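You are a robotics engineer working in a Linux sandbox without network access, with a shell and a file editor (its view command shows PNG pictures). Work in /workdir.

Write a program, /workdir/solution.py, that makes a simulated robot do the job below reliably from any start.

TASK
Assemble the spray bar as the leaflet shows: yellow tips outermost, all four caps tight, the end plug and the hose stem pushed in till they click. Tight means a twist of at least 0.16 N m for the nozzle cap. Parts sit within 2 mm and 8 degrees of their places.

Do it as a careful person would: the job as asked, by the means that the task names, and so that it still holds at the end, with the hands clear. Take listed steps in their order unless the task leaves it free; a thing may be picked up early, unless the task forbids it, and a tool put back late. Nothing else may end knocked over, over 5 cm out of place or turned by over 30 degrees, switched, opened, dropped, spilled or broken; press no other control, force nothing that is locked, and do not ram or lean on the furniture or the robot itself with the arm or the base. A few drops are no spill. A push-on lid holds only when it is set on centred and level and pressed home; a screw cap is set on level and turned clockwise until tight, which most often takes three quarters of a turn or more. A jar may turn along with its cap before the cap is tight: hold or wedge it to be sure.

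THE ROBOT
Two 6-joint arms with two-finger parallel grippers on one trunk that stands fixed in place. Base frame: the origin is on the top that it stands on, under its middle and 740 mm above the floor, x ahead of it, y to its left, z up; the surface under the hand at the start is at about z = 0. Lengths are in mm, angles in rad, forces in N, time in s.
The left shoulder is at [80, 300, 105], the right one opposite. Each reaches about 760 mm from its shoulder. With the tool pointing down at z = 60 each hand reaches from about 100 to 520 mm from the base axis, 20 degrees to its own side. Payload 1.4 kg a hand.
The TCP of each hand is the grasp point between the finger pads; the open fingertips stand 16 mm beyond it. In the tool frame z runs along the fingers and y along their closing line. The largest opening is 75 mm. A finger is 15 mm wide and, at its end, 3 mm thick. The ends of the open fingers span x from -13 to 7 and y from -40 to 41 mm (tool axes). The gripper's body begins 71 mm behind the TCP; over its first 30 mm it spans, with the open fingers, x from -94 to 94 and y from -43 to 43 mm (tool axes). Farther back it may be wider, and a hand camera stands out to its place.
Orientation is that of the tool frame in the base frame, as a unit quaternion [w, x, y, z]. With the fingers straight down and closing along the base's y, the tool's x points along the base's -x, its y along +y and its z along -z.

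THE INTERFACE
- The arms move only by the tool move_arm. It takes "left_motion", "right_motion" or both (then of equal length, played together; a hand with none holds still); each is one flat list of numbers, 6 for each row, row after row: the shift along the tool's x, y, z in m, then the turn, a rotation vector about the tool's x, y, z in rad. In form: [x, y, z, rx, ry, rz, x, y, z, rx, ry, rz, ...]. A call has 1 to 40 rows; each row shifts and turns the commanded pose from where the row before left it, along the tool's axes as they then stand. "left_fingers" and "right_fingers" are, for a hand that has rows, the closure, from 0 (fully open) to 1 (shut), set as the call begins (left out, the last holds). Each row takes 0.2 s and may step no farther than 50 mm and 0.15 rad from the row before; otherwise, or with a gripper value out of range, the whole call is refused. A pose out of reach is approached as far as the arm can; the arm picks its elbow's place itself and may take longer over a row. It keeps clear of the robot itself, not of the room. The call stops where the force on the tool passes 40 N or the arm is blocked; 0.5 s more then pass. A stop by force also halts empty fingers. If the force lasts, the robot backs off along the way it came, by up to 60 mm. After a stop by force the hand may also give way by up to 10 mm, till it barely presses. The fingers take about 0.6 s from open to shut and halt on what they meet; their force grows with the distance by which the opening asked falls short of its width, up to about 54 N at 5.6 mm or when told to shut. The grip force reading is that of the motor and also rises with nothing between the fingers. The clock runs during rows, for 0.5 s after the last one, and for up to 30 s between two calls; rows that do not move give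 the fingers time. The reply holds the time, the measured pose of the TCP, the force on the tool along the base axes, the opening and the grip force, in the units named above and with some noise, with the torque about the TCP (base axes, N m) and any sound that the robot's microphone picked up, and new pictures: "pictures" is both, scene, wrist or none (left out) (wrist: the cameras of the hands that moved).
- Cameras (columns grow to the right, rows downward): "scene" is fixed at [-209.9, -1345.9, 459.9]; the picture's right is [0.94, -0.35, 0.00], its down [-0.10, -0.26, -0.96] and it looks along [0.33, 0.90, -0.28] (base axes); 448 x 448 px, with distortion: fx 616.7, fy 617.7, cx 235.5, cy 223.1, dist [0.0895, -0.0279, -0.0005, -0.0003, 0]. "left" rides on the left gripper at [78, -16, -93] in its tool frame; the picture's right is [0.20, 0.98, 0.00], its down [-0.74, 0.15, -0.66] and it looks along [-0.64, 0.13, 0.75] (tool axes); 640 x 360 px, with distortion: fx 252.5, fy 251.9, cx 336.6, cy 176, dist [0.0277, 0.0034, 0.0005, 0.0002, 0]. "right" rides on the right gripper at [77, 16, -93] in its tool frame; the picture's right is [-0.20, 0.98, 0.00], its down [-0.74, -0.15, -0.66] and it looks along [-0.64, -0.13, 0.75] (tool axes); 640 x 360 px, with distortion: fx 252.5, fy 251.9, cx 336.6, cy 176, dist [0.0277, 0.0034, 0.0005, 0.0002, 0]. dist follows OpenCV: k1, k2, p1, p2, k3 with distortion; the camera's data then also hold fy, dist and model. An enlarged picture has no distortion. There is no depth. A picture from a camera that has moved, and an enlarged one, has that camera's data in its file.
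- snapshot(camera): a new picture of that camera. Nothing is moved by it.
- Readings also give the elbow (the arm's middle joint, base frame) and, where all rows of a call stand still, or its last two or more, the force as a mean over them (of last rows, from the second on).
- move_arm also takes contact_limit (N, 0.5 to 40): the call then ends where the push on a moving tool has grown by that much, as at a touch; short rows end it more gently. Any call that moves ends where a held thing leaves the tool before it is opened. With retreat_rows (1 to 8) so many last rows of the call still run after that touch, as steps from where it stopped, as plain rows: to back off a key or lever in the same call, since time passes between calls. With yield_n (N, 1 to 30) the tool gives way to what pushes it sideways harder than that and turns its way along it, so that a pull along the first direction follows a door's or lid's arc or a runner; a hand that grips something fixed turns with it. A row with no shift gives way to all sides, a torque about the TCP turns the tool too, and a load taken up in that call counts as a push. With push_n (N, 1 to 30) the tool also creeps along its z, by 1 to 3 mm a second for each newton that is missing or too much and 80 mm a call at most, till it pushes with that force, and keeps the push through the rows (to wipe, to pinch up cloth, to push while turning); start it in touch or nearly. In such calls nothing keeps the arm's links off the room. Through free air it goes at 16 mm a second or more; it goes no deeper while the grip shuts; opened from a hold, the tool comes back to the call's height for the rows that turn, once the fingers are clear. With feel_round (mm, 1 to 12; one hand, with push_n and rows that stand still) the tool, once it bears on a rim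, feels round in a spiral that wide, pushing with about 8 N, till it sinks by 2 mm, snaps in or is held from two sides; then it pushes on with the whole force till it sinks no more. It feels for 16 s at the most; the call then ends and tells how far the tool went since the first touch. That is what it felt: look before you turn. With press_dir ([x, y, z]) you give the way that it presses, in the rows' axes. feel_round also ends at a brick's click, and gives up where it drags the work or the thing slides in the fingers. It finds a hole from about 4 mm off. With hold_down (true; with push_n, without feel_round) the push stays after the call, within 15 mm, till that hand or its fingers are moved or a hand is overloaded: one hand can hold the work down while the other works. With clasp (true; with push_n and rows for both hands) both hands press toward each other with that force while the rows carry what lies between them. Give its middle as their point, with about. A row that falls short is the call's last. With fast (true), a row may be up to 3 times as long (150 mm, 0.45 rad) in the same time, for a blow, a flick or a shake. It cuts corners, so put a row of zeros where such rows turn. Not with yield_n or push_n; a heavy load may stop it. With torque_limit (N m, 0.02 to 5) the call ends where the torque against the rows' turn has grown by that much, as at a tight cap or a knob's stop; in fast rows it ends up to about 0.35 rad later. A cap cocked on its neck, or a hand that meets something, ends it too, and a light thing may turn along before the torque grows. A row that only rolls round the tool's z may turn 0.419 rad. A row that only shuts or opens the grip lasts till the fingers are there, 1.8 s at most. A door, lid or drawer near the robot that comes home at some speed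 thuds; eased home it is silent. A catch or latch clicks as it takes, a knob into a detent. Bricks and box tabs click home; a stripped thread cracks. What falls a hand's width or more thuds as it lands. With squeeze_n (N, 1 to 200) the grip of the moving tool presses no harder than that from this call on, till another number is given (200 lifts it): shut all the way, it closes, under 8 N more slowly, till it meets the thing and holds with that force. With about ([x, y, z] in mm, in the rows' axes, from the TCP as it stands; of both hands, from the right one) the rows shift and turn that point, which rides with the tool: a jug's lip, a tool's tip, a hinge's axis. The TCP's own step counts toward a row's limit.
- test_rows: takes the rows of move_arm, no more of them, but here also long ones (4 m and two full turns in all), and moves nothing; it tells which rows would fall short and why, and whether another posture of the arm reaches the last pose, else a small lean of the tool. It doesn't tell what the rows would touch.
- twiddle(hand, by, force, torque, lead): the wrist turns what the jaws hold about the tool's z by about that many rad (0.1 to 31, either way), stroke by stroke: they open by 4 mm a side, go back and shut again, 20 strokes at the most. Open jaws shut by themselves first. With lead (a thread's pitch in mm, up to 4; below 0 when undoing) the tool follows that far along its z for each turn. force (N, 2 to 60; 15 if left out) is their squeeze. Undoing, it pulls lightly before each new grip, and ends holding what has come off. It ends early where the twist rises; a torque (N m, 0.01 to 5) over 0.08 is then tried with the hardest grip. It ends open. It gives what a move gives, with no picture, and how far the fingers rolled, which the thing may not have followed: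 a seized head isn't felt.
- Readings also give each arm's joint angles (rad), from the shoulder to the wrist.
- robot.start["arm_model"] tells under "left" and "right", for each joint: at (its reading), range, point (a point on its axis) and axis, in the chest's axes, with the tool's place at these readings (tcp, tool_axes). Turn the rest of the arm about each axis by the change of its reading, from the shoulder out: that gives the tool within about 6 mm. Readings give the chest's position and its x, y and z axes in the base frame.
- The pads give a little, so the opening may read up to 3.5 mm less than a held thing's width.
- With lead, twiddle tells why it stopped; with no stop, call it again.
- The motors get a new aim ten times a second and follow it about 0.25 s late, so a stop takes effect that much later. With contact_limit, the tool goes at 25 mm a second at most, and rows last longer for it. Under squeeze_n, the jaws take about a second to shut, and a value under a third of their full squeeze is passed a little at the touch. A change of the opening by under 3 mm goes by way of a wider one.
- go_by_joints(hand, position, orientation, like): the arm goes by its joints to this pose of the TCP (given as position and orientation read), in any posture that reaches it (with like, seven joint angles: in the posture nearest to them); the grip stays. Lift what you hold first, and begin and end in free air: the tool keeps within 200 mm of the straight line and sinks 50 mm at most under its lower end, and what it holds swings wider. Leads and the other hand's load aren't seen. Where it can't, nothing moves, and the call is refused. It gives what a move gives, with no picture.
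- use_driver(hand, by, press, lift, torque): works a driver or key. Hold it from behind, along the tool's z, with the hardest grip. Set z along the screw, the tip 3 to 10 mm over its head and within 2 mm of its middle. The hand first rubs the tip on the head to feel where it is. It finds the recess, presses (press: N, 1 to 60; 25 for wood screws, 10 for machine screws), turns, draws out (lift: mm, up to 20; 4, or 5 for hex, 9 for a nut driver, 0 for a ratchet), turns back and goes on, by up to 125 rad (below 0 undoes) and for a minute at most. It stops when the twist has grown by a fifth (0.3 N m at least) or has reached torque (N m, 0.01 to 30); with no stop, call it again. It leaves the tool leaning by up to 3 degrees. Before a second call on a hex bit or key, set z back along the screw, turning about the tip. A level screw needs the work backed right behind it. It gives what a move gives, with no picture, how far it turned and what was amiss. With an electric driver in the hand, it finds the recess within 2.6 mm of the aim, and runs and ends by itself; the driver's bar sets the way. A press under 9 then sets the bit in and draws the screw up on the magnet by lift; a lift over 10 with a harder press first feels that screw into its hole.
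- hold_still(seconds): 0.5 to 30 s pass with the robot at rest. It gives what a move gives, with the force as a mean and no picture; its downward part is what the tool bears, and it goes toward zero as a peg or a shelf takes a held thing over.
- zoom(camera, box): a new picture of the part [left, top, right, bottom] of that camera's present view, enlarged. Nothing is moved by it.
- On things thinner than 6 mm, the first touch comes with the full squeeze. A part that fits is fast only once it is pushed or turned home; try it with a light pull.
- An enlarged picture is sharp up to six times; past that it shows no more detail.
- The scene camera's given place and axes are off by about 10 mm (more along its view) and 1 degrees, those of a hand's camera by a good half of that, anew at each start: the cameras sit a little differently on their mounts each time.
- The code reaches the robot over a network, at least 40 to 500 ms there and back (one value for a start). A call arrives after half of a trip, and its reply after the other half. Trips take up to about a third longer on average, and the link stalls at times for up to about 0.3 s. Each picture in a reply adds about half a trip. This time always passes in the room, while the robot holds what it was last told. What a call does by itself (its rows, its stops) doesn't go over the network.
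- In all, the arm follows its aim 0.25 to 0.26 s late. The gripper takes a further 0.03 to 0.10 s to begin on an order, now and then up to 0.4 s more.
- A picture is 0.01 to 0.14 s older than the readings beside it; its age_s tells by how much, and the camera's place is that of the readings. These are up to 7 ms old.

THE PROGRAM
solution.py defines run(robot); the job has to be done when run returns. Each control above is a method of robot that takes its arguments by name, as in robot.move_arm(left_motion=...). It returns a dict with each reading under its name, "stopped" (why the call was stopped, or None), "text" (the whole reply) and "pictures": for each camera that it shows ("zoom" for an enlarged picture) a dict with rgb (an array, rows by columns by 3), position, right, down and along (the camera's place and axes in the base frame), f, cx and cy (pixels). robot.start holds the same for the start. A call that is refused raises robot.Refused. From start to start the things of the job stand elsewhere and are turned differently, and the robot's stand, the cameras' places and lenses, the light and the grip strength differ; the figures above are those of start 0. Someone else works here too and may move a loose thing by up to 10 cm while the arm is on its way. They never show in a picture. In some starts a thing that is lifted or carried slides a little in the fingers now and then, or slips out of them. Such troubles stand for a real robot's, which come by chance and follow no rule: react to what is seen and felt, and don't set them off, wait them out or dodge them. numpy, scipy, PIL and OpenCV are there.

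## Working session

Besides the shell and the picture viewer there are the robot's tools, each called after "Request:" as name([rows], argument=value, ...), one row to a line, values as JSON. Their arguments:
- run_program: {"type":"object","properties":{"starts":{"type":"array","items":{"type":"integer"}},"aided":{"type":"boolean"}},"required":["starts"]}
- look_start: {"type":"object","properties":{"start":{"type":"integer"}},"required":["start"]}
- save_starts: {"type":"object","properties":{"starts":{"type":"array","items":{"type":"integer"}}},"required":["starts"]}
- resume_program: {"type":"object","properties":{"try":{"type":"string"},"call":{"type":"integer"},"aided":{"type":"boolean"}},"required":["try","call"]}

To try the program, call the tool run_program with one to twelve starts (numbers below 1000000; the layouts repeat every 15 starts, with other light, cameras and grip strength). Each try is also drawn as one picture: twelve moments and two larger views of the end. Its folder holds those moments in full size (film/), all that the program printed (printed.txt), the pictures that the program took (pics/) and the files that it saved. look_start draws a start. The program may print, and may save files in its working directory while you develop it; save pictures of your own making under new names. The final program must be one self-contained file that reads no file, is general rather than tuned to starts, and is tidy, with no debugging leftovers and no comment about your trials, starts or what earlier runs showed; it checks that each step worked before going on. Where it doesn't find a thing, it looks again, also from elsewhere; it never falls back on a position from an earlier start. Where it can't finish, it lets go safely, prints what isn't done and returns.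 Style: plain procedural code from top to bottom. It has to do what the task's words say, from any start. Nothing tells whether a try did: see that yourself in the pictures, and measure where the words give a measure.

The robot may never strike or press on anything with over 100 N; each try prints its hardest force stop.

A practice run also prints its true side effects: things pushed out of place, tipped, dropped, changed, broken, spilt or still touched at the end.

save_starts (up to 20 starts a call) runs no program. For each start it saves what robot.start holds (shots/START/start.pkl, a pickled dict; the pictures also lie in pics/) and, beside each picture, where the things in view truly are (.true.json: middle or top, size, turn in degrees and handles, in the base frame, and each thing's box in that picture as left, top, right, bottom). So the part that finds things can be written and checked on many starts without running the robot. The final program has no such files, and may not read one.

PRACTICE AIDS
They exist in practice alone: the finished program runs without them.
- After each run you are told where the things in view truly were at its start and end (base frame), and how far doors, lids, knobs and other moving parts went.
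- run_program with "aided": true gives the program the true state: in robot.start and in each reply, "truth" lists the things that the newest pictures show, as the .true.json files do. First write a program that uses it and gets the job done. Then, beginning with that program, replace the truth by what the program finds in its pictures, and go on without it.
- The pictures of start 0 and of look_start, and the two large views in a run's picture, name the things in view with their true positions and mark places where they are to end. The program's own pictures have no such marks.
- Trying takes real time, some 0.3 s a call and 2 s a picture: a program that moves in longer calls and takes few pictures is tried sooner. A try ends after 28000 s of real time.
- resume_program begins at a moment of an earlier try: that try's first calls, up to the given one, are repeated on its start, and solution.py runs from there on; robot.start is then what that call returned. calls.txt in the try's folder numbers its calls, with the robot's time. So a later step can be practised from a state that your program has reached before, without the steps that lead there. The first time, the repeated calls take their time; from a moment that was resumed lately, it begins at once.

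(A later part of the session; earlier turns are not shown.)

```bash
cd /workdir && cmp solution.py /tmp/final_v6.py && echo same && wc -l solution.py && ls && cat dev/ends.py && cat dev/again.py
```

```text
same
2261 solution.py
dev
pics
runs
shots
solution.py
src
start0
import sys,glob,json,cv2,numpy as np
BAR={0:-210,1:-260,2:-160,3:-60,4:-60,5:-160,6:40,7:-60,8:-210,9:-60,10:40,11:340,12:140,13:-160,14:-210}
rows=[]
for d in sorted(sum([glob.glob('/workdir/runs/'+a) for a in sys.argv[1:]],[]),key=lambda d:int(d.split('start')[-1])):
    s=int(d.split('start')[-1]); by=BAR[s%15]
    seats=[(340,by-179,40)]+[(340,by+y,82) for y in(-117,-39,39,117)]+[(340,by+170,40)]
    last={}
    for f in sorted(glob.glob(d+'/pics/*zoom*.json'),key=lambda f:int(f.split('/')[-1].split('_')[0])):
        j=json.load(open(f)); j=j.get('camera',j) if isinstance(j.get('camera'),dict) else j
        H,W=cv2.imread(f[:-5]+'.png').shape[:2] if 'HW' not in dir() else HW; HW=(H,W)
        ray=np.array(j['right'])*(W/2-j['cx'])/j['f']+np.array(j['down'])*(H/2-j['cy'])/j['f']+np.array(j['along']); ray/=np.linalg.norm(ray)
        v=np.array(seats)-j['position']; off=np.linalg.norm(np.cross(v,ray),axis=1); k=off.argmin()
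        if off[k]<26 and np.linalg.norm(v[k])<215: last[k]=f[:-5]+'.png'
    row=[]
    for k in range(6):
        im=cv2.imread(last[k]) if k in last else np.zeros((360,640,3),np.uint8); h,w=im.shape[:2]
        im=cv2.resize(im[:,int(w*.12):int(w*.88)],(250,185),interpolation=cv2.INTER_AREA)
        cv2.putText(im,f"{s} {['stem','1','2','3','4','plug'][k]} #{last.get(k,'/_').split('/')[-1].split('_')[0]}",(3,14),0,0.5,(255,0,255),1); row.append(im)
    rows.append(np.hstack(row))
cv2.imwrite('/tmp/m.png',np.vstack(rows))
import glob,json,cv2,numpy as np,sys
rows=[]
for d in sorted(sum([glob.glob('/workdir/runs/'+a) for a in sys.argv[1:]],[]),key=lambda d:int(d.split('start')[-1])):
    F=sorted(glob.glob(d+'/pics/*.png'),key=lambda f:int(f.split('/')[-1].split('_')[0]))
    kind=['z' if 'zoom' in f else 'w' for f in F]; runs=[]; 
    for i,k in enumerate(kind):
        if k=='w' and (i==0 or kind[i-1]=='z'): runs.append([i,0])
        if k=='w': runs[-1][1]+=1
    print(d.split('/')[-1],'zooms',kind.count('z'),'wide runs',[(F[i].split('/')[-1][:3],n) for i,n in runs])
    for i,n in runs[1:]:
        Z=[f for f in F[:i] if 'zoom' in f][-3:]; nxt=[f for f in F[i:] if 'zoom' in f][:2]
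        row=[]
        for f in ([None]*3+Z)[-3:]+(nxt+[None]*2)[:2]:
            im=cv2.resize(cv2.imread(f),(300,169),interpolation=cv2.INTER_AREA) if f else np.zeros((169,300,3),np.uint8)
            if f: cv2.putText(im,d.split('start')[-1]+' #'+f.split('/')[-1][:3],(3,14),0,0.5,(255,0,255),1)
            row.append(im)
        rows.append(np.hstack(row))
if rows: cv2.imwrite('/tmp/m.png',np.vstack(rows))
```

```bash
cd /workdir && python dev/ends.py '072*start26[1-6]' && cp /tmp/m.png /tmp/ends_a.png && python dev/ends.py '072*start26[7-9]' '072*start27[0-2]' && cp /tmp/m.png /tmp/ends_b.png && python dev/again.py '072*' && cp /tmp/m.png /tmp/again.png; ls runs | tail -14
```

```text
072_start261 zooms 155 wide runs [('000', 39), ('691', 36)]
072_start262 zooms 145 wide runs [('000', 39)]
072_start263 zooms 149 wide runs [('000', 39), ('551', 36)]
072_start264 zooms 132 wide runs [('000', 39)]
072_start265 zooms 135 wide runs [('000', 39)]
072_start266 zooms 141 wide runs [('000', 39)]
072_start267 zooms 176 wide runs [('000', 39)]
072_start268 zooms 129 wide runs [('000', 39)]
072_start269 zooms 129 wide runs [('000', 39)]
072_start270 zooms 149 wide runs [('000', 39), ('039', 36)]
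072_start271 zooms 133 wide runs [('000', 39), ('518', 36)]
072_start272 zooms 67 wide runs [('000', 39), ('200', 36), ('256', 36), ('305', 36)]
070_start253
071_start253
072_start261
072_start262
072_start263
072_start264
072_start265
072_start266
072_start267
072_start268
072_start269
072_start270
072_start271
072_start272
```

View /tmp/ends_a.png

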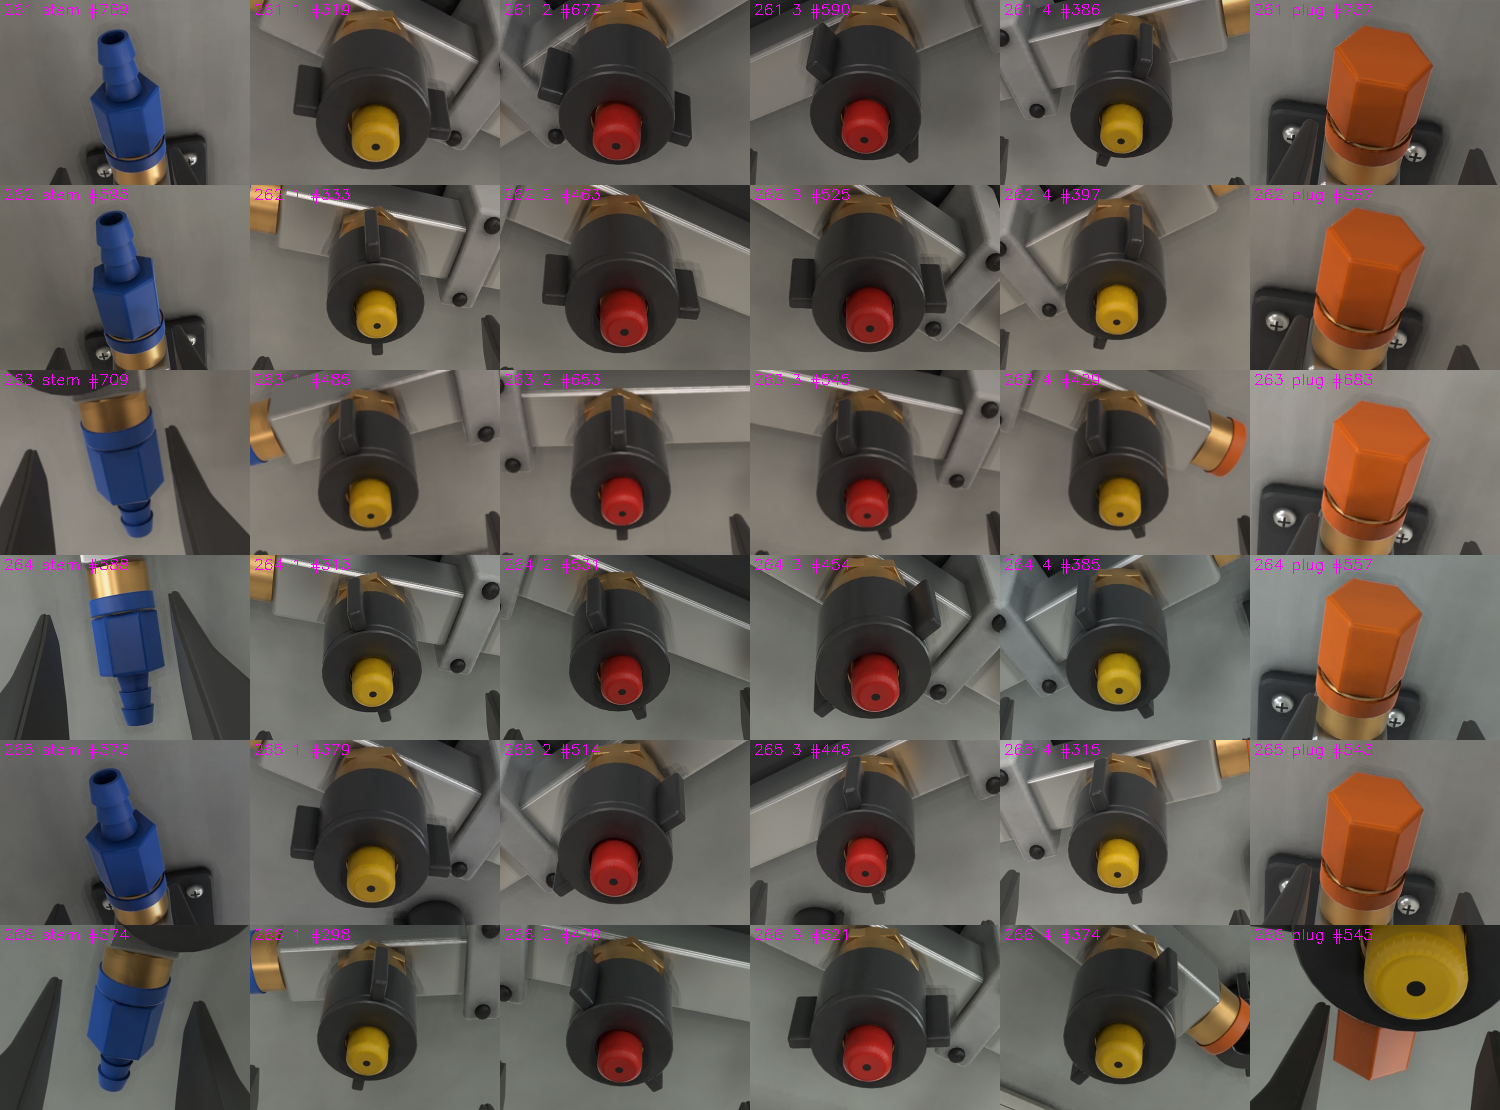

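View /tmp/ends_b.png

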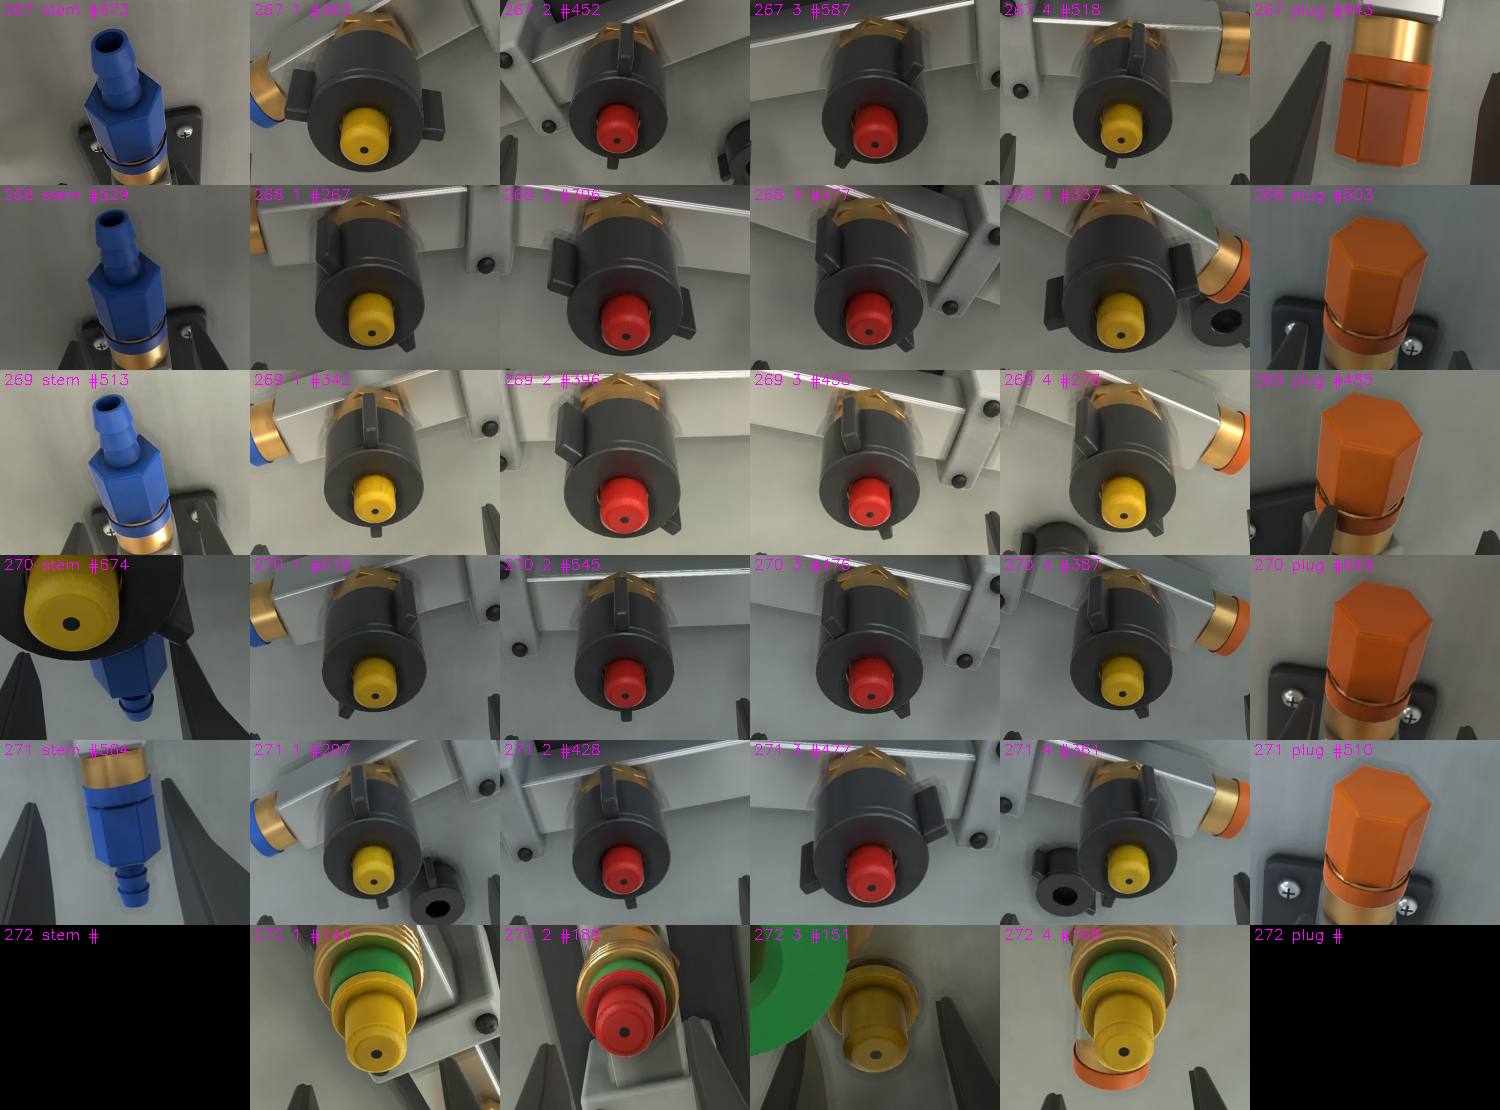

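View /tmp/again.png

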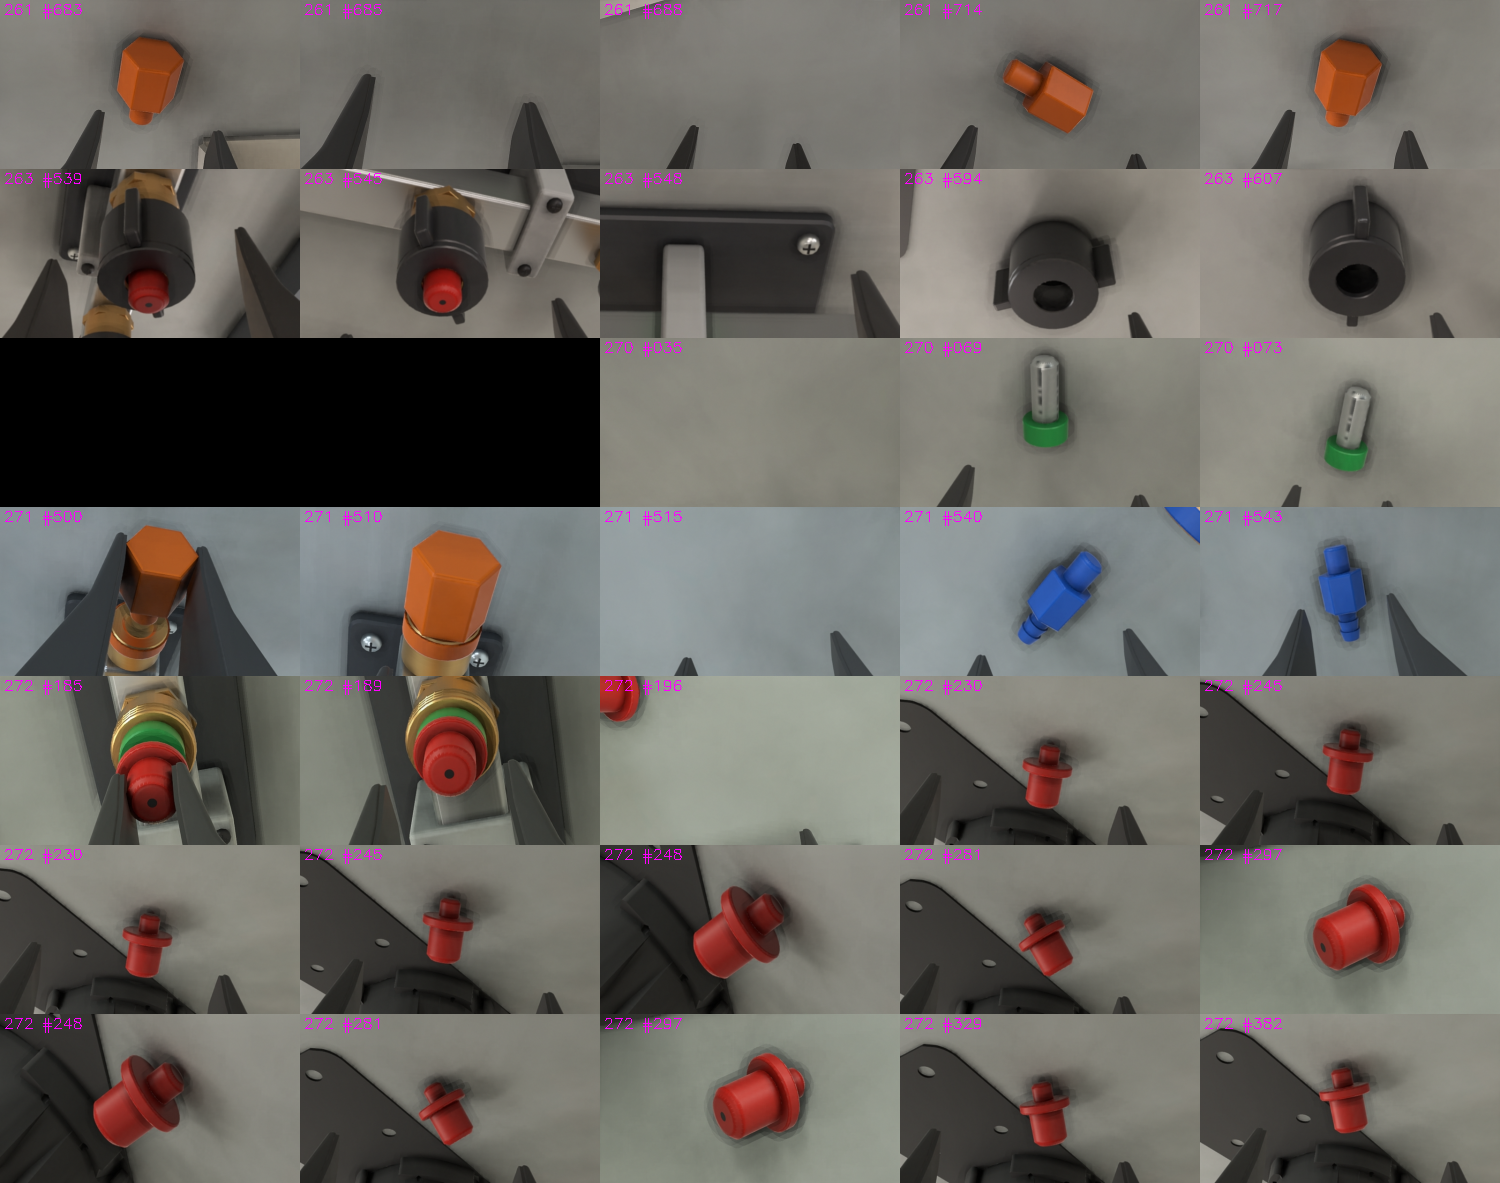

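```bash
cd /workdir && cat src/70_plan.py
```

```text
# ---------------------------------------------------------------- planning a grip
# A grip is the pose of the tool in the part's frame: a spin about the part's axis and a lean about the closing line.
# A goal is the pose that a part is to take, the way out of it, and how far along that way the part enters.
# least is the smallest gap to other things that a plan may leave.

# Where along the part the fingers hold it, its width there, and how far toward its leading end they may reach.
HOLD = {'filter': (26., 17.5, 23.), 'ring': (26., 17.5, -9.), 'tip': (15., 12., 11.), 'flange': (7.4, 17.5, -9.),
        'cap': (13., 30., 6.), 'plug': (24., 23., 16.), 'stem': (24., 23., 16.)}
FINGER_END = np.array([(5.4, 0, 16), (-6.3, 0, 16), (-13.8, 0, 6)])    # its corners, in the tool's frame
SPINS = np.arange(24) * np.pi / 12
USUAL_LEAN = 0.15
NEARLY_SHUT = 3.    # the opening with which the fingers push a part
BETWEEN_ARMS = np.array([200., 0., 0.])


def hold_of(part, lean):
    """Fingers that lean far hold a filter right across its ring, a tip by its flange; this only serves to move it."""
    if part['kind'] == 'filter' and abs(lean) > 0.6:
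        return 'ring'
    return 'flange' if part['kind'] == 'tip' and not -0.75 < lean < 1.6 else part['kind']


def tool_on(part, spin, lean, floor=1.5):
    """The pose of the tool that holds the part where it now is, the fingertips at least floor mm over the table."""
    along, width, limit = HOLD[hold_of(part, lean)]
    axes = tool_axes(spin, lean)
    position = along * UP - axes @ [0., 0., 11.]
    if part['kind'] == 'tip' and abs(lean) < 0.65:
        # Fingertips that met the flange short of its middle would shoot the tip away.
        position, limit = position + 3 * axes[:, 2], limit + 0.8
    position += UP * max(0., limit - (FINGER_END @ axes.T + position)[:, 2].min())
    position, axes = part['position'] + part['axes'] @ position, part['axes'] @ axes
    corners = np.vstack([FINGER_END + [0, side * (width / 2 + 6), 0] for side in (-1, 1)])
    return position + UP * max(0., ground_under(part) + floor - (corners @ axes.T + position)[:, 2].min()), axes


def in_hand_for(part, spin, lean):
    return relative(tool_on(part, spin, lean), (part['position'], part['axes'] @ rot_z(spin)))


def wing_angle(part, spin):
    """How far a grip is turned from the one that has a cap's wings midway between the fingers."""
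    return abs(wrap(spin, np.pi)) if part['kind'] == 'cap' and part['known'] else 0.


def opening_for(part, spin, lean):
    return max(HOLD[hold_of(part, lean)][1], 42 * np.sin(wing_angle(part, spin) + 0.1)) + 12.


def grip_cost(part, spin, lean):
    """What speaks against a grip in itself: a cap's wings in the way, or a hold with the very fingertips."""
    position, axes = in_hand_for(part, spin, lean)
    depth = 16 - (position + HOLD[hold_of(part, lean)][0] * axes[:, 2])[2]
    wings = np.interp(wing_angle(part, spin), (0, 0.55, 0.8, 1.3, HALF), (0, 0.55, 6, 6, 4))
    return wings + 0.6 * max(0., 4 - depth) ** 2 * (not is_upright(part))


def clears_body(job, hand, path):
    """Whether the robot's body and its other arm leave this arm room along these joint angles."""
    rows = rows_along(hand, path[:-1:len(path) // 35 + 1] + path[-1:])
    return 'would meet' not in job['robot'].test_rows(**{hand + '_motion': rows.ravel().tolist()})['text']


def is_allowed(job, hand, position, axes):
    """Whether the hand may take a pose; close to the robot's body only the robot can tell."""
    if position[0] > 125 and norm((position - arm_foot(hand))[:2]) > 190:
        return True
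    park(job, OTHER[hand])
    q = joints_for(job, hand, position, axes)
    if clears_body(job, hand, way_to(job, hand, q, 0.)):
        return True
    job['refused'][hand].append(q)
    return False


def column_cost(job, solids, hand, poses, balls, least):
    """What speaks against taking the tool through these poses; infinite if it is out of reach or too tight."""
    if (balls[:, :3] @ poses[0][1][2] + poses[0][0][2] - 1.36 * balls[:, 3]).min() < -3:
        return np.inf
    path, gap, above_table = [], np.inf, [column[1:] for column in solids]
    for position, axes in poses:
        path.append(joints_for(job, hand, position, axes, 0.035))
        if path[-1] is None:
            return np.inf
    if any(np.abs(path[0] - q).max() < 0.08 for q in job['refused'][hand]):
        return np.inf
    for q in path:
        gap = min(gap, arm_clearance(job, above_table, hand, q, balls))
        if gap < least:
            return np.inf
    room_left = min(np.minimum(q - JOINT_LOW, JOINT_HIGH - q).min() for q in path)
    bend = min(q[2] for q in path) - STRAIGHT
    return 4 * np.exp(-gap / 3) + np.exp(-gap / 12) + np.exp(-room_left / 0.06) + 8 * np.exp(-bend / 0.2)


def misses_near(job, point):
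    return [axes for place, axes in job['misses'] if norm((place - point)[:2]) < 25]


def sight_cost(job, solids, hand, pose, point):
    """What speaks against looking at a point from this pose: things in the way, and failures from there before."""
    camera = pose[0] + pose[1] @ CAMERA_PLACE[hand]
    line = point + np.outer(np.arange(14, 110, 6), unit(camera - point))
    failures = sum(np.exp(-norm(turn_vector(axes.T @ pose[1])) / 0.5) for axes in misses_near(job, point))
    gap = distances(solids, line).min()
    return 2 * max(0., 1 - gap / 7) + 1.5 * max(0., -gap) + 3 * failures


def best_pick(job, solids, hand, part, lean, least):
    """The cost and spin of the best grip with that lean."""
    options = []
    for spin in SPINS:
        axes = part['axes'] @ tool_axes(spin, lean)
        if axes[2, 2] > -0.6 or abs(axes[2, 1]) > 0.52:
            continue
        position = tool_on(part, spin, lean)[0] - min(0., ground_under(part)) * UP
        column = [(position + rise * UP, axes) for rise in (0, 12, 25, 45)]
        cost = column_cost(job, solids, hand, column, hand_balls(hand, opening_for(part, spin, lean)), least)
        if cost < np.inf:
            cost += 3 * abs(axes[2, 1]) + grip_cost(part, spin, lean)
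            cost += sight_cost(job, solids, hand, (position + 15 * UP, axes), middle_of(part) + 4 * UP)
            options.append((cost, spin, column[0]))
    return next((option[:2] for option in sorted(options) if is_allowed(job, hand, *option[2])), (np.inf, 0.))


def setting_poses(goal, in_hand, spin):
    """The tool's poses from just short of the part's seat back to where it waits before going in."""
    return [holding_at(in_hand, goal['position'] + back * goal['out'], goal['axes'] @ rot_z(spin))
            for back in (2, goal['entry'] + 5, goal['entry'] + 18)]


def best_setting(job, solids, hand, kind, goal, in_hand, least):
    """The cost and spin of the best way to set a held part at its goal.

    It is hard to line up a part that the camera sees end-on, or whose goal shows only between narrow fingers, and
    a hand that leans far skids as it presses a cap down."""
    balls, best = hand_balls(hand, HOLD[kind][1] + 8), (np.inf, 0.)
    for spin in SPINS:
        poses = setting_poses(goal, in_hand, spin)
        roll = abs(poses[0][1][2, 1])
        if poses[0][1][2, 2] > -0.25 or roll > 0.52 or 2 * roll > best[0]:
            continue
        cost = 2 * roll + column_cost(job, solids, hand, poses, balls, least)
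        if cost < best[0]:
            cost += sight_cost(job, solids, hand, poses[1], goal['position'] + (goal['entry'] + 4) * goal['out'])
            best = min(best, (cost, spin))
    end_on = np.exp(-(angle_between(CAMERA_PLACE[hand] - in_hand[0], in_hand[1][:, 2]) / 0.33) ** 2)
    narrow = HOLD[kind][1] < 20 and in_hand[1][0, 2] > 0.55
    skids = kind == 'cap' and abs(in_hand[1][0, 2]) > 0.37
    return best[0] + (10 * end_on + 7 * narrow + 10 * skids) * (goal['place'] is not None), best[1]


def leans_for(part):
    """The leans worth trying, each with its cost, the cheapest first."""
    if is_upright(part):
        return [(3 * abs(lean - USUAL_LEAN), lean) for lean in (USUAL_LEAN, 0.3, 0., 0.45, -0.2, 0.6)]
    tilt = angle_between(part['axes'][:, 2], UP)
    return sorted((2 * abs(lean - USUAL_LEAN), wrap(lean + side * tilt)) for side in (-1, 1)
                  for lean in (USUAL_LEAN, 0.35, 0.55, 0.7, 0.8, -0.1, -0.3, -0.45, -0.58))


def cheaper(plan, other):
    return other if other['cost'] < plan['cost'] else plan


def plan_move(job, part, goals, least):
    """The cheapest way for one hand to take the part to one of the goals."""
    solids, best = room(job, part), dict(cost=np.inf)
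    for lean_cost, lean in leans_for(part):
        for hand in SIDE:
            if lean_cost + 1 >= best['cost'] or hold_of(part, lean) == 'flange':
                continue
            cost, spin = best_pick(job, solids, hand, part, lean, least)
            in_hand = in_hand_for(part, spin, lean)
            for goal in goals:
                total = lean_cost + cost + norm(goal['position'] - part['position']) / 200
                if total + 0.5 < best['cost']:
                    total += best_setting(job, solids, hand, part['kind'], goal, in_hand, least)[0]
                    best = cheaper(best, dict(cost=total, hand=hand, spin=spin, lean=lean, goal=goal))
    return best


def table_goals(job, part, tilt, near):
    """Poses at this tilt on free parts of the table, those nearest to a point first."""
    spots = np.array([(x, y, 12.) for x in range(130, 460, 40) for y in range(-420, 421, 40)])
    gaps = distances([column[1:] for column in room(job, part)], spots).min(0)
    chosen = []
    for spot in sorted(spots[gaps > 42], key=lambda spot: norm(spot - near)):
        if all(norm(spot - other) > 60 for other in chosen):
            chosen.append(spot)
            for axes in attitudes_at(tilt, 12):
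                yield dict(place=None, position=resting_at(part['kind'], spot, axes), axes=axes, out=UP, entry=10.)


def halfway(part, goal):
    """A point between a part, its goal and where both arms reach best."""
    return (part['position'] + goal['position'] + BETWEEN_ARMS) / 3


def plan_relay(job, part, goals, least):
    """The cheapest way to lay the part where a second grip takes it to a goal, or else nearer to both arms."""
    solids, kind = room(job, part), part['kind']
    rests = min(RESTING_TILTS[kind], key=lambda tilt: abs(np.cos(tilt) - part['axes'][2, 2]))
    tilt = min(rests, 2.)
    model = dict(part, position=-lowest_point(kind, rot_y(tilt)) * UP, axes=rot_y(tilt), known=False)
    firsts, seconds = [], []
    for hand in SIDE:
        picks = [(best_pick(job, solids, hand, part, lean, least), cost, lean) for cost, lean in leans_for(part)]
        picks = sorted((cost + pick[0], hand, pick[1], lean) for pick, cost, lean in picks if pick[0] < np.inf)
        firsts += picks if rests > tilt else picks[:2]
        grips = []
        for cost, lean in leans_for(model):
            if hold_of(part, lean) != 'flange':
                in_hand = in_hand_for(dict(model, axes=np.eye(3)), 0., lean)
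                cost += min(best_setting(job, solids, hand, kind, goal, in_hand, least)[0] for goal in goals)
                grips.append((cost, hand, lean))
        seconds += [grip for grip in sorted(grips)[:4] if grip[0] < np.inf]
    best, found = dict(cost=np.inf), 0
    if not firsts:
        return best
    for goal in table_goals(job, part, tilt, halfway(part, goals[0])):
        there = dict(model, position=goal['position'], axes=goal['axes'])
        onward = min([cost + best_pick(job, solids, hand, there, lean, least)[0] for cost, hand, lean in seconds]
                     + [30 + norm(goal['position'] - BETWEEN_ARMS) / 30])
        for cost, hand, spin, lean in firsts:
            if cost + onward < best['cost']:
                cost += onward + best_setting(job, solids, hand, kind, goal, in_hand_for(part, spin, lean), least)[0]
                best = cheaper(best, dict(cost=cost, hand=hand, spin=spin, lean=lean, goal=goal))
        found += best['cost'] < 30
        if found > (60 if tilt else 5):
            break
    return best


def plan_for(job, part, goals):
    """The plan for a part: straight to a goal where that is easy, else by way of the table; None if there is none."""
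    if part['kind'] == 'filter' and not is_upright(part):
        # Held from the side, it would skid off its socket: stand it up first.
        goals = list(itertools.islice(table_goals(job, part, 0., halfway(part, goals[0])), 6)) or goals
    best = dict(cost=np.inf)
    for least in (2., 0., -2.):
        best = cheaper(best, plan_move(job, part, goals, least))
        if best['cost'] > (6 if part['kind'] == 'cap' else 11) and part['known']:
            best = cheaper(best, plan_relay(job, part, goals, least))
        if best['cost'] < 11:
            break
    return best if best['cost'] < np.inf else None


def nudges(job, part, hand, axes, least):
    """The pushes to a freer spot that shut fingers can give a part with the tool held so: cost, start and end."""
    everything, others, body = room(job), room(job, part), body_of(part)
    above_table, middle, balls = [column[1:] for column in others], middle_of(part), hand_balls(hand, NEARLY_SHUT)
    tips = np.vstack([piece[:4] + share * (piece[4:] - piece[:4])
                      for piece in finger_shape(NEARLY_SHUT)[:2] for share in (0, 0.4)]) @ axes.T

    def gap_after(push):
        return min(40., distances(above_table, (middle + push + 15 * UP)[None]).min())

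    for way in (rot_z(heading)[:, 0] for heading in SPINS[::2]):
        start = (middle - 16 * axes[:, 2]) * [1, 1, 0] + UP * (3 - tips[:, 2].min())
        start += way * ((body @ way).min() - ((start + tips) @ way).max() - 4)
        way_in = [(start - back * axes[:, 2], axes) for back in (0, 20, 45)]
        cost = column_cost(job, everything, hand, way_in, balls, least)
        for length in range(8, 49, 8):
            if cost == np.inf or distances(above_table, body + length * way).min() < 2:
                break
            end, gain = start + (length + 4) * way, gap_after(length * way) - gap_after(0.)
            cost = max(cost, column_cost(job, others, hand, [(end, axes)], balls, least))
            if gain > 2 and cost < np.inf:
                yield cost - gain - min(length, 32.) / 3 + norm(middle + length * way - BETWEEN_ARMS) / 10, start, end


def plan_nudge(job, part, least):
    """The hand, the tool's axes, start and end of the push that best frees a part from a tight spot, or None."""
    tilts = [np.eye(3)] + [turn(angle * rot_z(heading)[:, 0]) for angle in (0.45, 0.85) for heading in SPINS[::3]]
    options = []
    for hand, spin, tilt in itertools.product(SIDE, SPINS[::2], tilts):
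        axes = tilt @ tool_axes(spin, 0.)
        if joints_for(job, hand, middle_of(part), axes) is not None:
            options += [(cost, hand, axes, start, end) for cost, start, end in nudges(job, part, hand, axes, least)]
    options.sort(key=lambda option: option[0])
    return next(((hand, axes, start, end) for _, hand, axes, start, end in options
                 if is_allowed(job, hand, start, axes)), None)


def viewpoint(job, part):
    """The hand and pose from which the part is best seen."""
    solids, options = room(job), []
    for hand, spin, lean, back in itertools.product(SIDE, SPINS, (USUAL_LEAN, 0.5, 0.85), (0., 50.)):
        axes = tool_axes(spin, lean)
        pose = middle_of(part) + axes @ [back, 0., -58. - back], axes
        cost = back / 25 + 2 * lean + column_cost(job, solids, hand, [pose], hand_balls(hand, 50.), 6.)
        if cost < np.inf:
            options.append((cost + sight_cost(job, solids, hand, pose, middle_of(part) + 4 * UP), hand, pose))
    options.sort(key=lambda option: option[0])
    return next(((hand, pose) for _, hand, pose in options if is_allowed(job, hand, *pose)), None)
```

```bash
cd /workdir && cat src/90_main.py src/55_room.py
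```

```text
# ---------------------------------------------------------------- the job
# The leaflet's steps in their order: the colour of the parts and the places that take them.

STEPS = (('green', (0, 1, 2, 3)), ('yellow', (0, 3)), ('red', (1, 2)), ('black', (0, 1, 2, 3)),
         ('orange', ('orange',)), ('blue', ('blue',)))


def open_places(job, colour, places):
    filled = [part['place'] for part in job['parts'] if part['colour'] == colour]
    return [place for place in places if place not in filled]


def loose_parts(job, colour):
    return [part for part in job['parts'] if part['colour'] == colour and part['place'] is None]


def lose_track(job):
    """Empty the hands and take them away, so that the loose parts are searched for anew."""
    note('LOST', job['reply']['stopped'])  # DEV
    for hand in SIDE:
        if job['held'][hand]:
            let_go(job, hand)
        park(job, hand)
    job['lost'] = True


def look_closer(job, part):
    """Go and see how a part lies."""
    found = viewpoint(job, part)
    if found is None:
        job['misses'].append((middle_of(part), np.eye(3)))
        return lose_track(job)
    hand, pose = found
    if travel(job, hand, *pose, -UP, 50.) and not examine(job, hand, part):
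        note_miss(job, hand, middle_of(part))
        lose_track(job)


def nudge(job, part):
    """Push a part out of a tight spot, after which it is sought anew; tell whether there was a way to push it."""
    plan, thought = plan_nudge(job, part, 1.) or plan_nudge(job, part, -2.), part['position']
    note('NUDGE', middle_of(part), plan and (plan[0], plan[1][:, 2], plan[2], plan[3] - plan[2]), truth_near(job, middle_of(part)))  # DEV
    if plan is None:
        return False
    hand, axes, start, end = plan
    if not travel(job, hand, start - 45 * axes[:, 2], axes, axes[:, 2], NEARLY_SHUT, 45.):
        return False
    refit(job, hand, part)
    note('  shift', part['position'] - thought)  # DEV
    for stop in (start, end, start):
        if play(job, {hand: line_to(job, hand, stop + part['position'] - thought, axes, 3.)})['stopped']:
            break
        note('  at', hand_pose(job, hand)[0] - stop - part['position'] + thought, job['reply'][hand + '_force'])  # DEV
        show(view_past(job, hand, body_of(part), 30., middle_of(part), part), 'nudge', None)  # DEV
    shift_by(job, hand, -45 * axes[:, 2])
    lose_track(job)
    return True


def fetch(job, part, plan):
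    """Pick the part up as planned, if it still lies as was thought; tell whether it is in the hand."""
    hand, thought = plan['hand'], dict(part)
    position, axes = tool_on(part, plan['spin'], plan['lean'])
    if not travel(job, hand, position + 40 * UP, axes, -UP, opening_for(part, plan['spin'], plan['lean']), 42.):
        return False
    if not examine(job, hand, part):
        note_miss(job, hand, middle_of(part))
        lose_track(job)
        return False
    if part['kind'] == 'cap' and part['axes'][:, 0] @ thought['axes'][:, 0] < 0:
        part['axes'] = part['axes'] @ rot_z(np.pi)
    turned, shifted = norm(turn_vector(thought['axes'].T @ part['axes'])), norm(middle_of(part) - middle_of(thought))
    if turned > 0.2 or shifted > 9 or (part['kind'] == 'cap' and not thought['known']):
        return False
    if not take(job, part, plan):
        note_miss(job, hand, middle_of(part))
        return False
    return True


def set_aside(job, hand, goal):
    """Get rid of a part that didn't get to its goal."""
    if is_holding(job, hand):
        note_miss(job, hand, goal['position'])
        shift_by(job, hand, 15 * goal['out'])
        put_aside(job, hand)
    if job['held'][hand]:
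        lose_track(job)


def deliver(job, hand, part, goal):
    """Take the held part to its goal and see that it is well in place there."""
    for _ in range(3):
        if not carry(job, hand, goal) or (goal['place'] is not None and not insert(job, hand, goal)):
            break
        if goal['place'] is None:
            return lay_down(job, hand, goal)
        axes = held_pose(job, hand)[1]
        part.update(position=goal['position'], axes=turn(np.cross(axes[:, 2], goal['out'])) @ axes, place=goal['place'])
        if part['kind'] == 'cap':
            part['faulty'] = not screw_down(job, hand, part)
            if part['faulty']:
                check_socket(job, goal['place'])
            return
        let_go(job, hand)
        seen = seen_at_seat(job, hand, part, goal)
        miss = part['position'] - goal['position']
        home = job['clicked'] if goal['place'] in PORT_PLACES else seen and miss[2] < 3.5 and norm(miss) < 7
        if home:
            return
        note('NOT SEATED')  # DEV
        part['place'] = None
        if not seen or not take_back(job, hand, part, goal):
            return lose_track(job)
    set_aside(job, hand, goal)
    if goal['place'] is not None:
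        check_socket(job, goal['place'])


def urgency(job, part):
    """A part that has been examined comes first, then the outermost; one that has given trouble comes last."""
    aside = abs(part['position'][1] - job['bar'][0][1])
    return aside + 900 * part['known'] - 200 * len(misses_near(job, middle_of(part)))


def work_on(job, colour, free):
    """Make one try at fitting a part of that colour at a free place; tell whether there was a part to try with."""
    if job['lost'] or not loose_parts(job, colour):
        search(job)
    loose = loose_parts(job, colour)
    if not loose:
        return False
    part = max(loose, key=lambda part: urgency(job, part))
    goals = [goal_for(job, part['kind'], place) for place in free]
    t = time.process_time()  # DEV
    plan = (part['known'] or is_upright(part)) and plan_for(job, part, goals)
    note('PLAN', colour, part['position'], part['axes'][:, 2], plan and (round(plan['cost'], 1), plan['hand'], round(plan['spin'], 2), round(plan['lean'], 2), plan['goal']['place'], plan['goal']['position']), round(time.process_time() - t, 1))  # DEV
    awkward = part['known'] and (not plan or plan['cost'] > 20)
    if awkward and misses_near(job, middle_of(part)) and nudge(job, part):
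        return True
    if not plan:
        if part['known']:
            job['misses'].append((middle_of(part), np.eye(3)))
        look_closer(job, part)
    elif fetch(job, part, plan):
        deliver(job, plan['hand'], part, plan['goal'])
    return True


def next_step(job):
    """The colour and the open places of the first step that isn't done; None if all are, or a slack cap bars it."""
    for colour, places in STEPS:
        if colour in PORT_PLACES and any(part.get('faulty') for part in job['parts']):
            break
        if open_places(job, colour, places):
            return colour, open_places(job, colour, places)
    return None


def new_job(robot):
    """All that is known as the work goes on.

    errors and prior are the arms' calibration and marks its landmarks; misses are places where a look or a grip
    failed, refused are postures that the robot can't take, and lost tells that the parts must be sought anew."""
    start = robot.start
    return dict(robot=robot, reply=start, rounds=0, bar=None, parts=[], marks=[], misses=[], lens={},
                lost=False, clicked=False, held={hand: None for hand in SIDE}, refused={hand: [] for hand in SIDE},
                mount={hand: relative(read_pose(start, hand), given_pose(start['pictures'][hand])) for hand in SIDE},
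                errors={hand: np.zeros(len(ERROR_SD)) for hand in SIDE},
                prior={hand: (np.zeros(len(ERROR_SD)), ERROR_SD.copy()) for hand in SIDE})


def assemble(job):
    if not map_station(job):
        print("The spray bar wasn't found.")
        return
    tries_left = {colour: 5 * len(places) + 15 for colour, places in STEPS}
    step = next_step(job)
    while step and tries_left[step[0]] and work_on(job, *step):
        tries_left[step[0]] -= 1
        step = next_step(job)
    for hand in SIDE:
        park(job, hand)


def report(job):
    """Print what isn't done; the sockets are numbered from the hose stem's end."""
    undone = [f'no {colour} {KIND[colour]}' + ('' if place in PORT_PLACES else f' at socket {place + 1}')
              for colour, places in STEPS for place in open_places(job, colour, places)]
    undone += [f"the cap at socket {part['place'] + 1} isn't tight" for part in job['parts'] if part.get('faulty')]
    print('Not done: ' + '; '.join(undone) if undone else 'The spray bar is assembled.')


def run(robot):
    job = new_job(robot)
    try:
        assemble(job)
    except robot.Refused as refusal:
        print('The robot refused a move:', refusal)
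        for hand in SIDE:
            set_aside(job, hand, dict(position=hand_pose(job, hand)[0], out=UP))
    report(job)


# ---------------------------------------------------------------- keeping clear
# A solid is a box whose edges along z are rounded: middle, axes, half sizes, radius.

def block(origin, axes, x, y, z, radius=1.):
    low, high = np.array([x, y, z], float).T
    return origin + axes @ (low + high) / 2, axes, (high - low) / 2 - [radius, radius, 0], radius


def post(origin, axes, radius, low, high):
    return block(origin, axes, (-radius, radius), (-radius, radius), (low, high), radius)


def fixed_solids(job):
    """The table, the robot's pole and feet, the bar with its racks, and the leaflet."""
    zero, square = np.zeros(3), np.eye(3)
    solids = [block(zero, square, (-900, 900), (-1500, 1500), (-200, 0)), post(zero, square, 48, 0, 65),
              post(90 * UP, rot_y(-0.33), 28, -40, 800)]
    for hand in SIDE:
        foot = (arm_foot(hand) + job['errors'][hand][SHIFT]) * [1, 1, 0]
        solids += [block(foot, square, (-37, 37), (-101, 101), (-50, 4)), post(foot, square, 58, 0, 125)]
    bar = job['bar']
    solids += [block(*bar, (-31, 31), (-124, 124), (-50, 7)), block(*bar, (-12.5, 12.5), (-150, 150), (27.5, 52.5))]
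    solids.append(post(bar[0] + 40 * UP, bar[1] @ rot_x(HALF), 11.2, -165.5, 165.5))
    solids += [post(bar[0] + bar[1] @ place, square, 12, -24, 0) for place in SOCKET_PLACES]
    for side, height in ((1, 28), (-1, 16)):
        solids += [block(*bar, (-22, 22), (78 * side - 6, 78 * side + 6), (0, 59)),
                   block(*bar, (-136, -104), (125 * side - 92, 125 * side + 92), (-50, height)),
                   block(*bar, (-132, -108), (125 * side - 114, 125 * side + 114), (-50, 5))]
    return solids + [block(*job['leaflet'], (-16, 150), (-226, 226), (-20, 345))]


def part_solids(part):
    if not part['known'] and (part['kind'] == 'cap' or not is_upright(part)):
        return [post(middle_of(part) * [1, 1, 0], np.eye(3), 21 if part['kind'] == 'cap' else 27, 0, 22)]
    solids = []
    for piece in SHAPE[part['kind']]:
        low, high = piece.min(0), piece.max(0)
        radius = np.linalg.norm(piece[:, :2], axis=1).max()
        solids.append(block(part['position'], part['axes'], *zip(low, high)) if len(piece) == 8
                      else post(part['position'], part['axes'], radius, low[2], high[2]))
    return solids


def as_arrays(solids):
    return [np.array(column) for column in zip(*solids)]


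def room(job, without=None):
    """All solids but those of one part, the table first."""
    loose = [solid for part in job['parts'] if part is not without for solid in part_solids(part)]
    return as_arrays(fixed_solids(job) + loose)


def distances(solids, points):
    middle, axes, half, radius = solids
    over = np.abs((points[None] - middle[:, None]) @ axes) - half[:, None]
    flat = np.hypot(np.maximum(over[..., 0], 0), np.maximum(over[..., 1], 0)) - radius[:, None]
    return np.hypot(np.maximum(flat, 0), np.maximum(over[..., 2], 0)) + np.minimum(np.maximum(flat, over[..., 2]), 0)


def clearance(solids, balls):
    """The least gap between the solids and these balls (x, y, z, radius)."""
    middle = balls[:, :3].mean(0)
    span = (np.linalg.norm(balls[:, :3] - middle, axis=1) + balls[:, 3]).max()
    near = distances(solids, middle[None])[:, 0] < span + 40
    return min(40., (distances([column[near] for column in solids], balls[:, :3]) - balls[:, 3]).min(initial=40.))


def hidden_by(view, solids, point):
    """The mask of those solids that stand on the camera's side of a point."""
    rows, columns = view['size']
    pixels, mask = np.mgrid[:rows, :columns].reshape(2, -1).T[:, ::-1], np.zeros(rows * columns, bool)
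    gap = distances(solids, point + np.vstack([np.zeros(3), np.eye(3)]))
    in_front = (gap[:, 0] > 3) & (gap[:, 0] < 90) & ((gap[:, 1:] - gap[:, :1]) @ (view['place'] - point) < -gap[:, 0])
    for middle, axes, half, radius in zip(*(column[in_front] for column in solids)):
        rim = round_piece((radius + 1, -half[2] - 1), (radius + 1, half[2] + 1), sides=16, phase=np.pi / 16)
        corners = (rim + np.sign(rim) * half * [1, 1, 0]) @ axes.T + middle
        depth = (corners - view['place']) @ view['axes'][:, 2] - 15
        cuts = [a + (b - a) * da / (da - db)
                for a, da in zip(corners, depth) for b, db in zip(corners, depth) if da > 0 > db]
        if depth.max() > 0:
            mask |= inside_hull(hull_of(view, np.vstack([corners[depth > 0], *cuts]))[1], pixels, 0)
    return np.uint8(mask.reshape(rows, columns))


def view_past(job, hand, points, border, middle, without):
    """An enlarged view in which is marked what known things hide of the one with that middle."""
    view = close_up(job, hand, points, border)
    solids = room(dict(job, parts=[part for part in job['parts'] if part['known']]), without)
    view['hidden'] = hidden_by(view, solids, middle)
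    return view


def finger_balls():
    balls = []
    for z in (16, 12, 7, 1, -6, -13, -23, -34, -46, -58):
        front, thick = (np.interp(-z, [-cut[0] for cut in FINGER], [cut[k] for cut in FINGER]) for k in (1, 3))
        back = np.interp(-z, (-16, 12.9, 71), (-6.3, -30, -92))
        spare = max(0., -z) / 12
        for x in np.linspace(back, front, int((front - back) / (4 + 2 * spare)) + 2):
            balls += [(x, 0, z, spare), (x, np.interp(x, (back, front), (min(thick, 8), thick)), z, spare)]
    return np.array(balls)


FINGER_BALLS = finger_balls()
BODY_BALLS = np.array([(x, y, -80, 24) for x in (-76, -40, -4) for y in (-42, 0, 42)]
                      + [(-44, 0, -120, 38), (-44, 0, -166, 40), (20, 0, -112, 18), (52, 0, -112, 18)], float)


def hand_balls(hand, opening, held=None):
    """The hand, and what it holds, as balls in the tool's frame."""
    finger = FINGER_BALLS + [0, opening / 2, 0, 0]
    balls = [finger, finger * [1, -1, 1, 1], BODY_BALLS, [(86, -16 * SIDE[hand], -102, 27)]]
    if held:
        steps = np.arange(4, LENGTH[held['kind']], 7)[:, None]
        position, axes = held['in hand']
        balls.append(np.c_[position + steps * axes[:, 2], np.full(len(steps), 21. if held['kind'] == 'cap' else 11.)])
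    return np.vstack(balls)


def arm_clearance(job, solids, hand, q, balls):
    """The least gap round an arm at the joint angles q."""
    errors = job['errors'][hand]
    position, axes = true_hand(hand, errors, q)
    _, elbow, wrist, neck, _, _ = arm_chain(hand, q + errors[:6])
    across = rot_z(q[0]) @ rot_y(q[1] + q[2] + q[3])[:, 0]
    links = np.array([neck - 70 * across, neck, wrist, (2 * wrist + elbow) / 3, (wrist + 2 * elbow) / 3])
    return clearance(solids, np.vstack([np.c_[balls[:, :3] @ axes.T + position, balls[:, 3]],
                                        np.c_[links + errors[SHIFT], np.full(len(links), 42.)]]))


# Shoulder, elbow and wrist angles that carry the hand high over the table.
DETOURS = ((0.2, 1.35, 1.45), (-0.3, 1.7, 1.45), (-0.9, 2.3, 1.45), (0.4, 1.0, 1.2))


def way_clearance(job, solids, hand, stops, balls):
    path = [q for a, b in zip(stops, stops[1:]) for q in np.linspace(a, b, int(np.abs(b - a).max() / 0.04) + 2)[1:]]
    return min(arm_clearance(job, solids, hand, q, balls) for q in path)


def way_to(job, hand, goal, opening):
    """Joint angles that lead to the goal clear of everything, directly or else over the top."""
    held, start = job['held'][hand], joints_now(job, hand)
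    solids, balls = room(job, held), hand_balls(hand, opening, held)
    wanted = min(22., min(arm_clearance(job, solids, hand, q, balls) for q in (start, goal)) - 2)
    ways = [[start, goal]]
    for detour in DETOURS:
        first, last = (np.r_[q[0], detour, HALF, q[5]] for q in (start, goal))
        ways += [[start, *between, goal] for between in ([(first + last) / 2], [last], [first], [first, last])]
    best = (-np.inf, None)
    for stops in ways:
        best = max(best, (way_clearance(job, solids, hand, stops, balls), stops), key=lambda pair: pair[0])
        if best[0] >= wanted:
            break
    stops = best[1]
    return [start] + [q for a, b in zip(stops, stops[1:]) for q in sweep(hand, a, b)[1:]]
```

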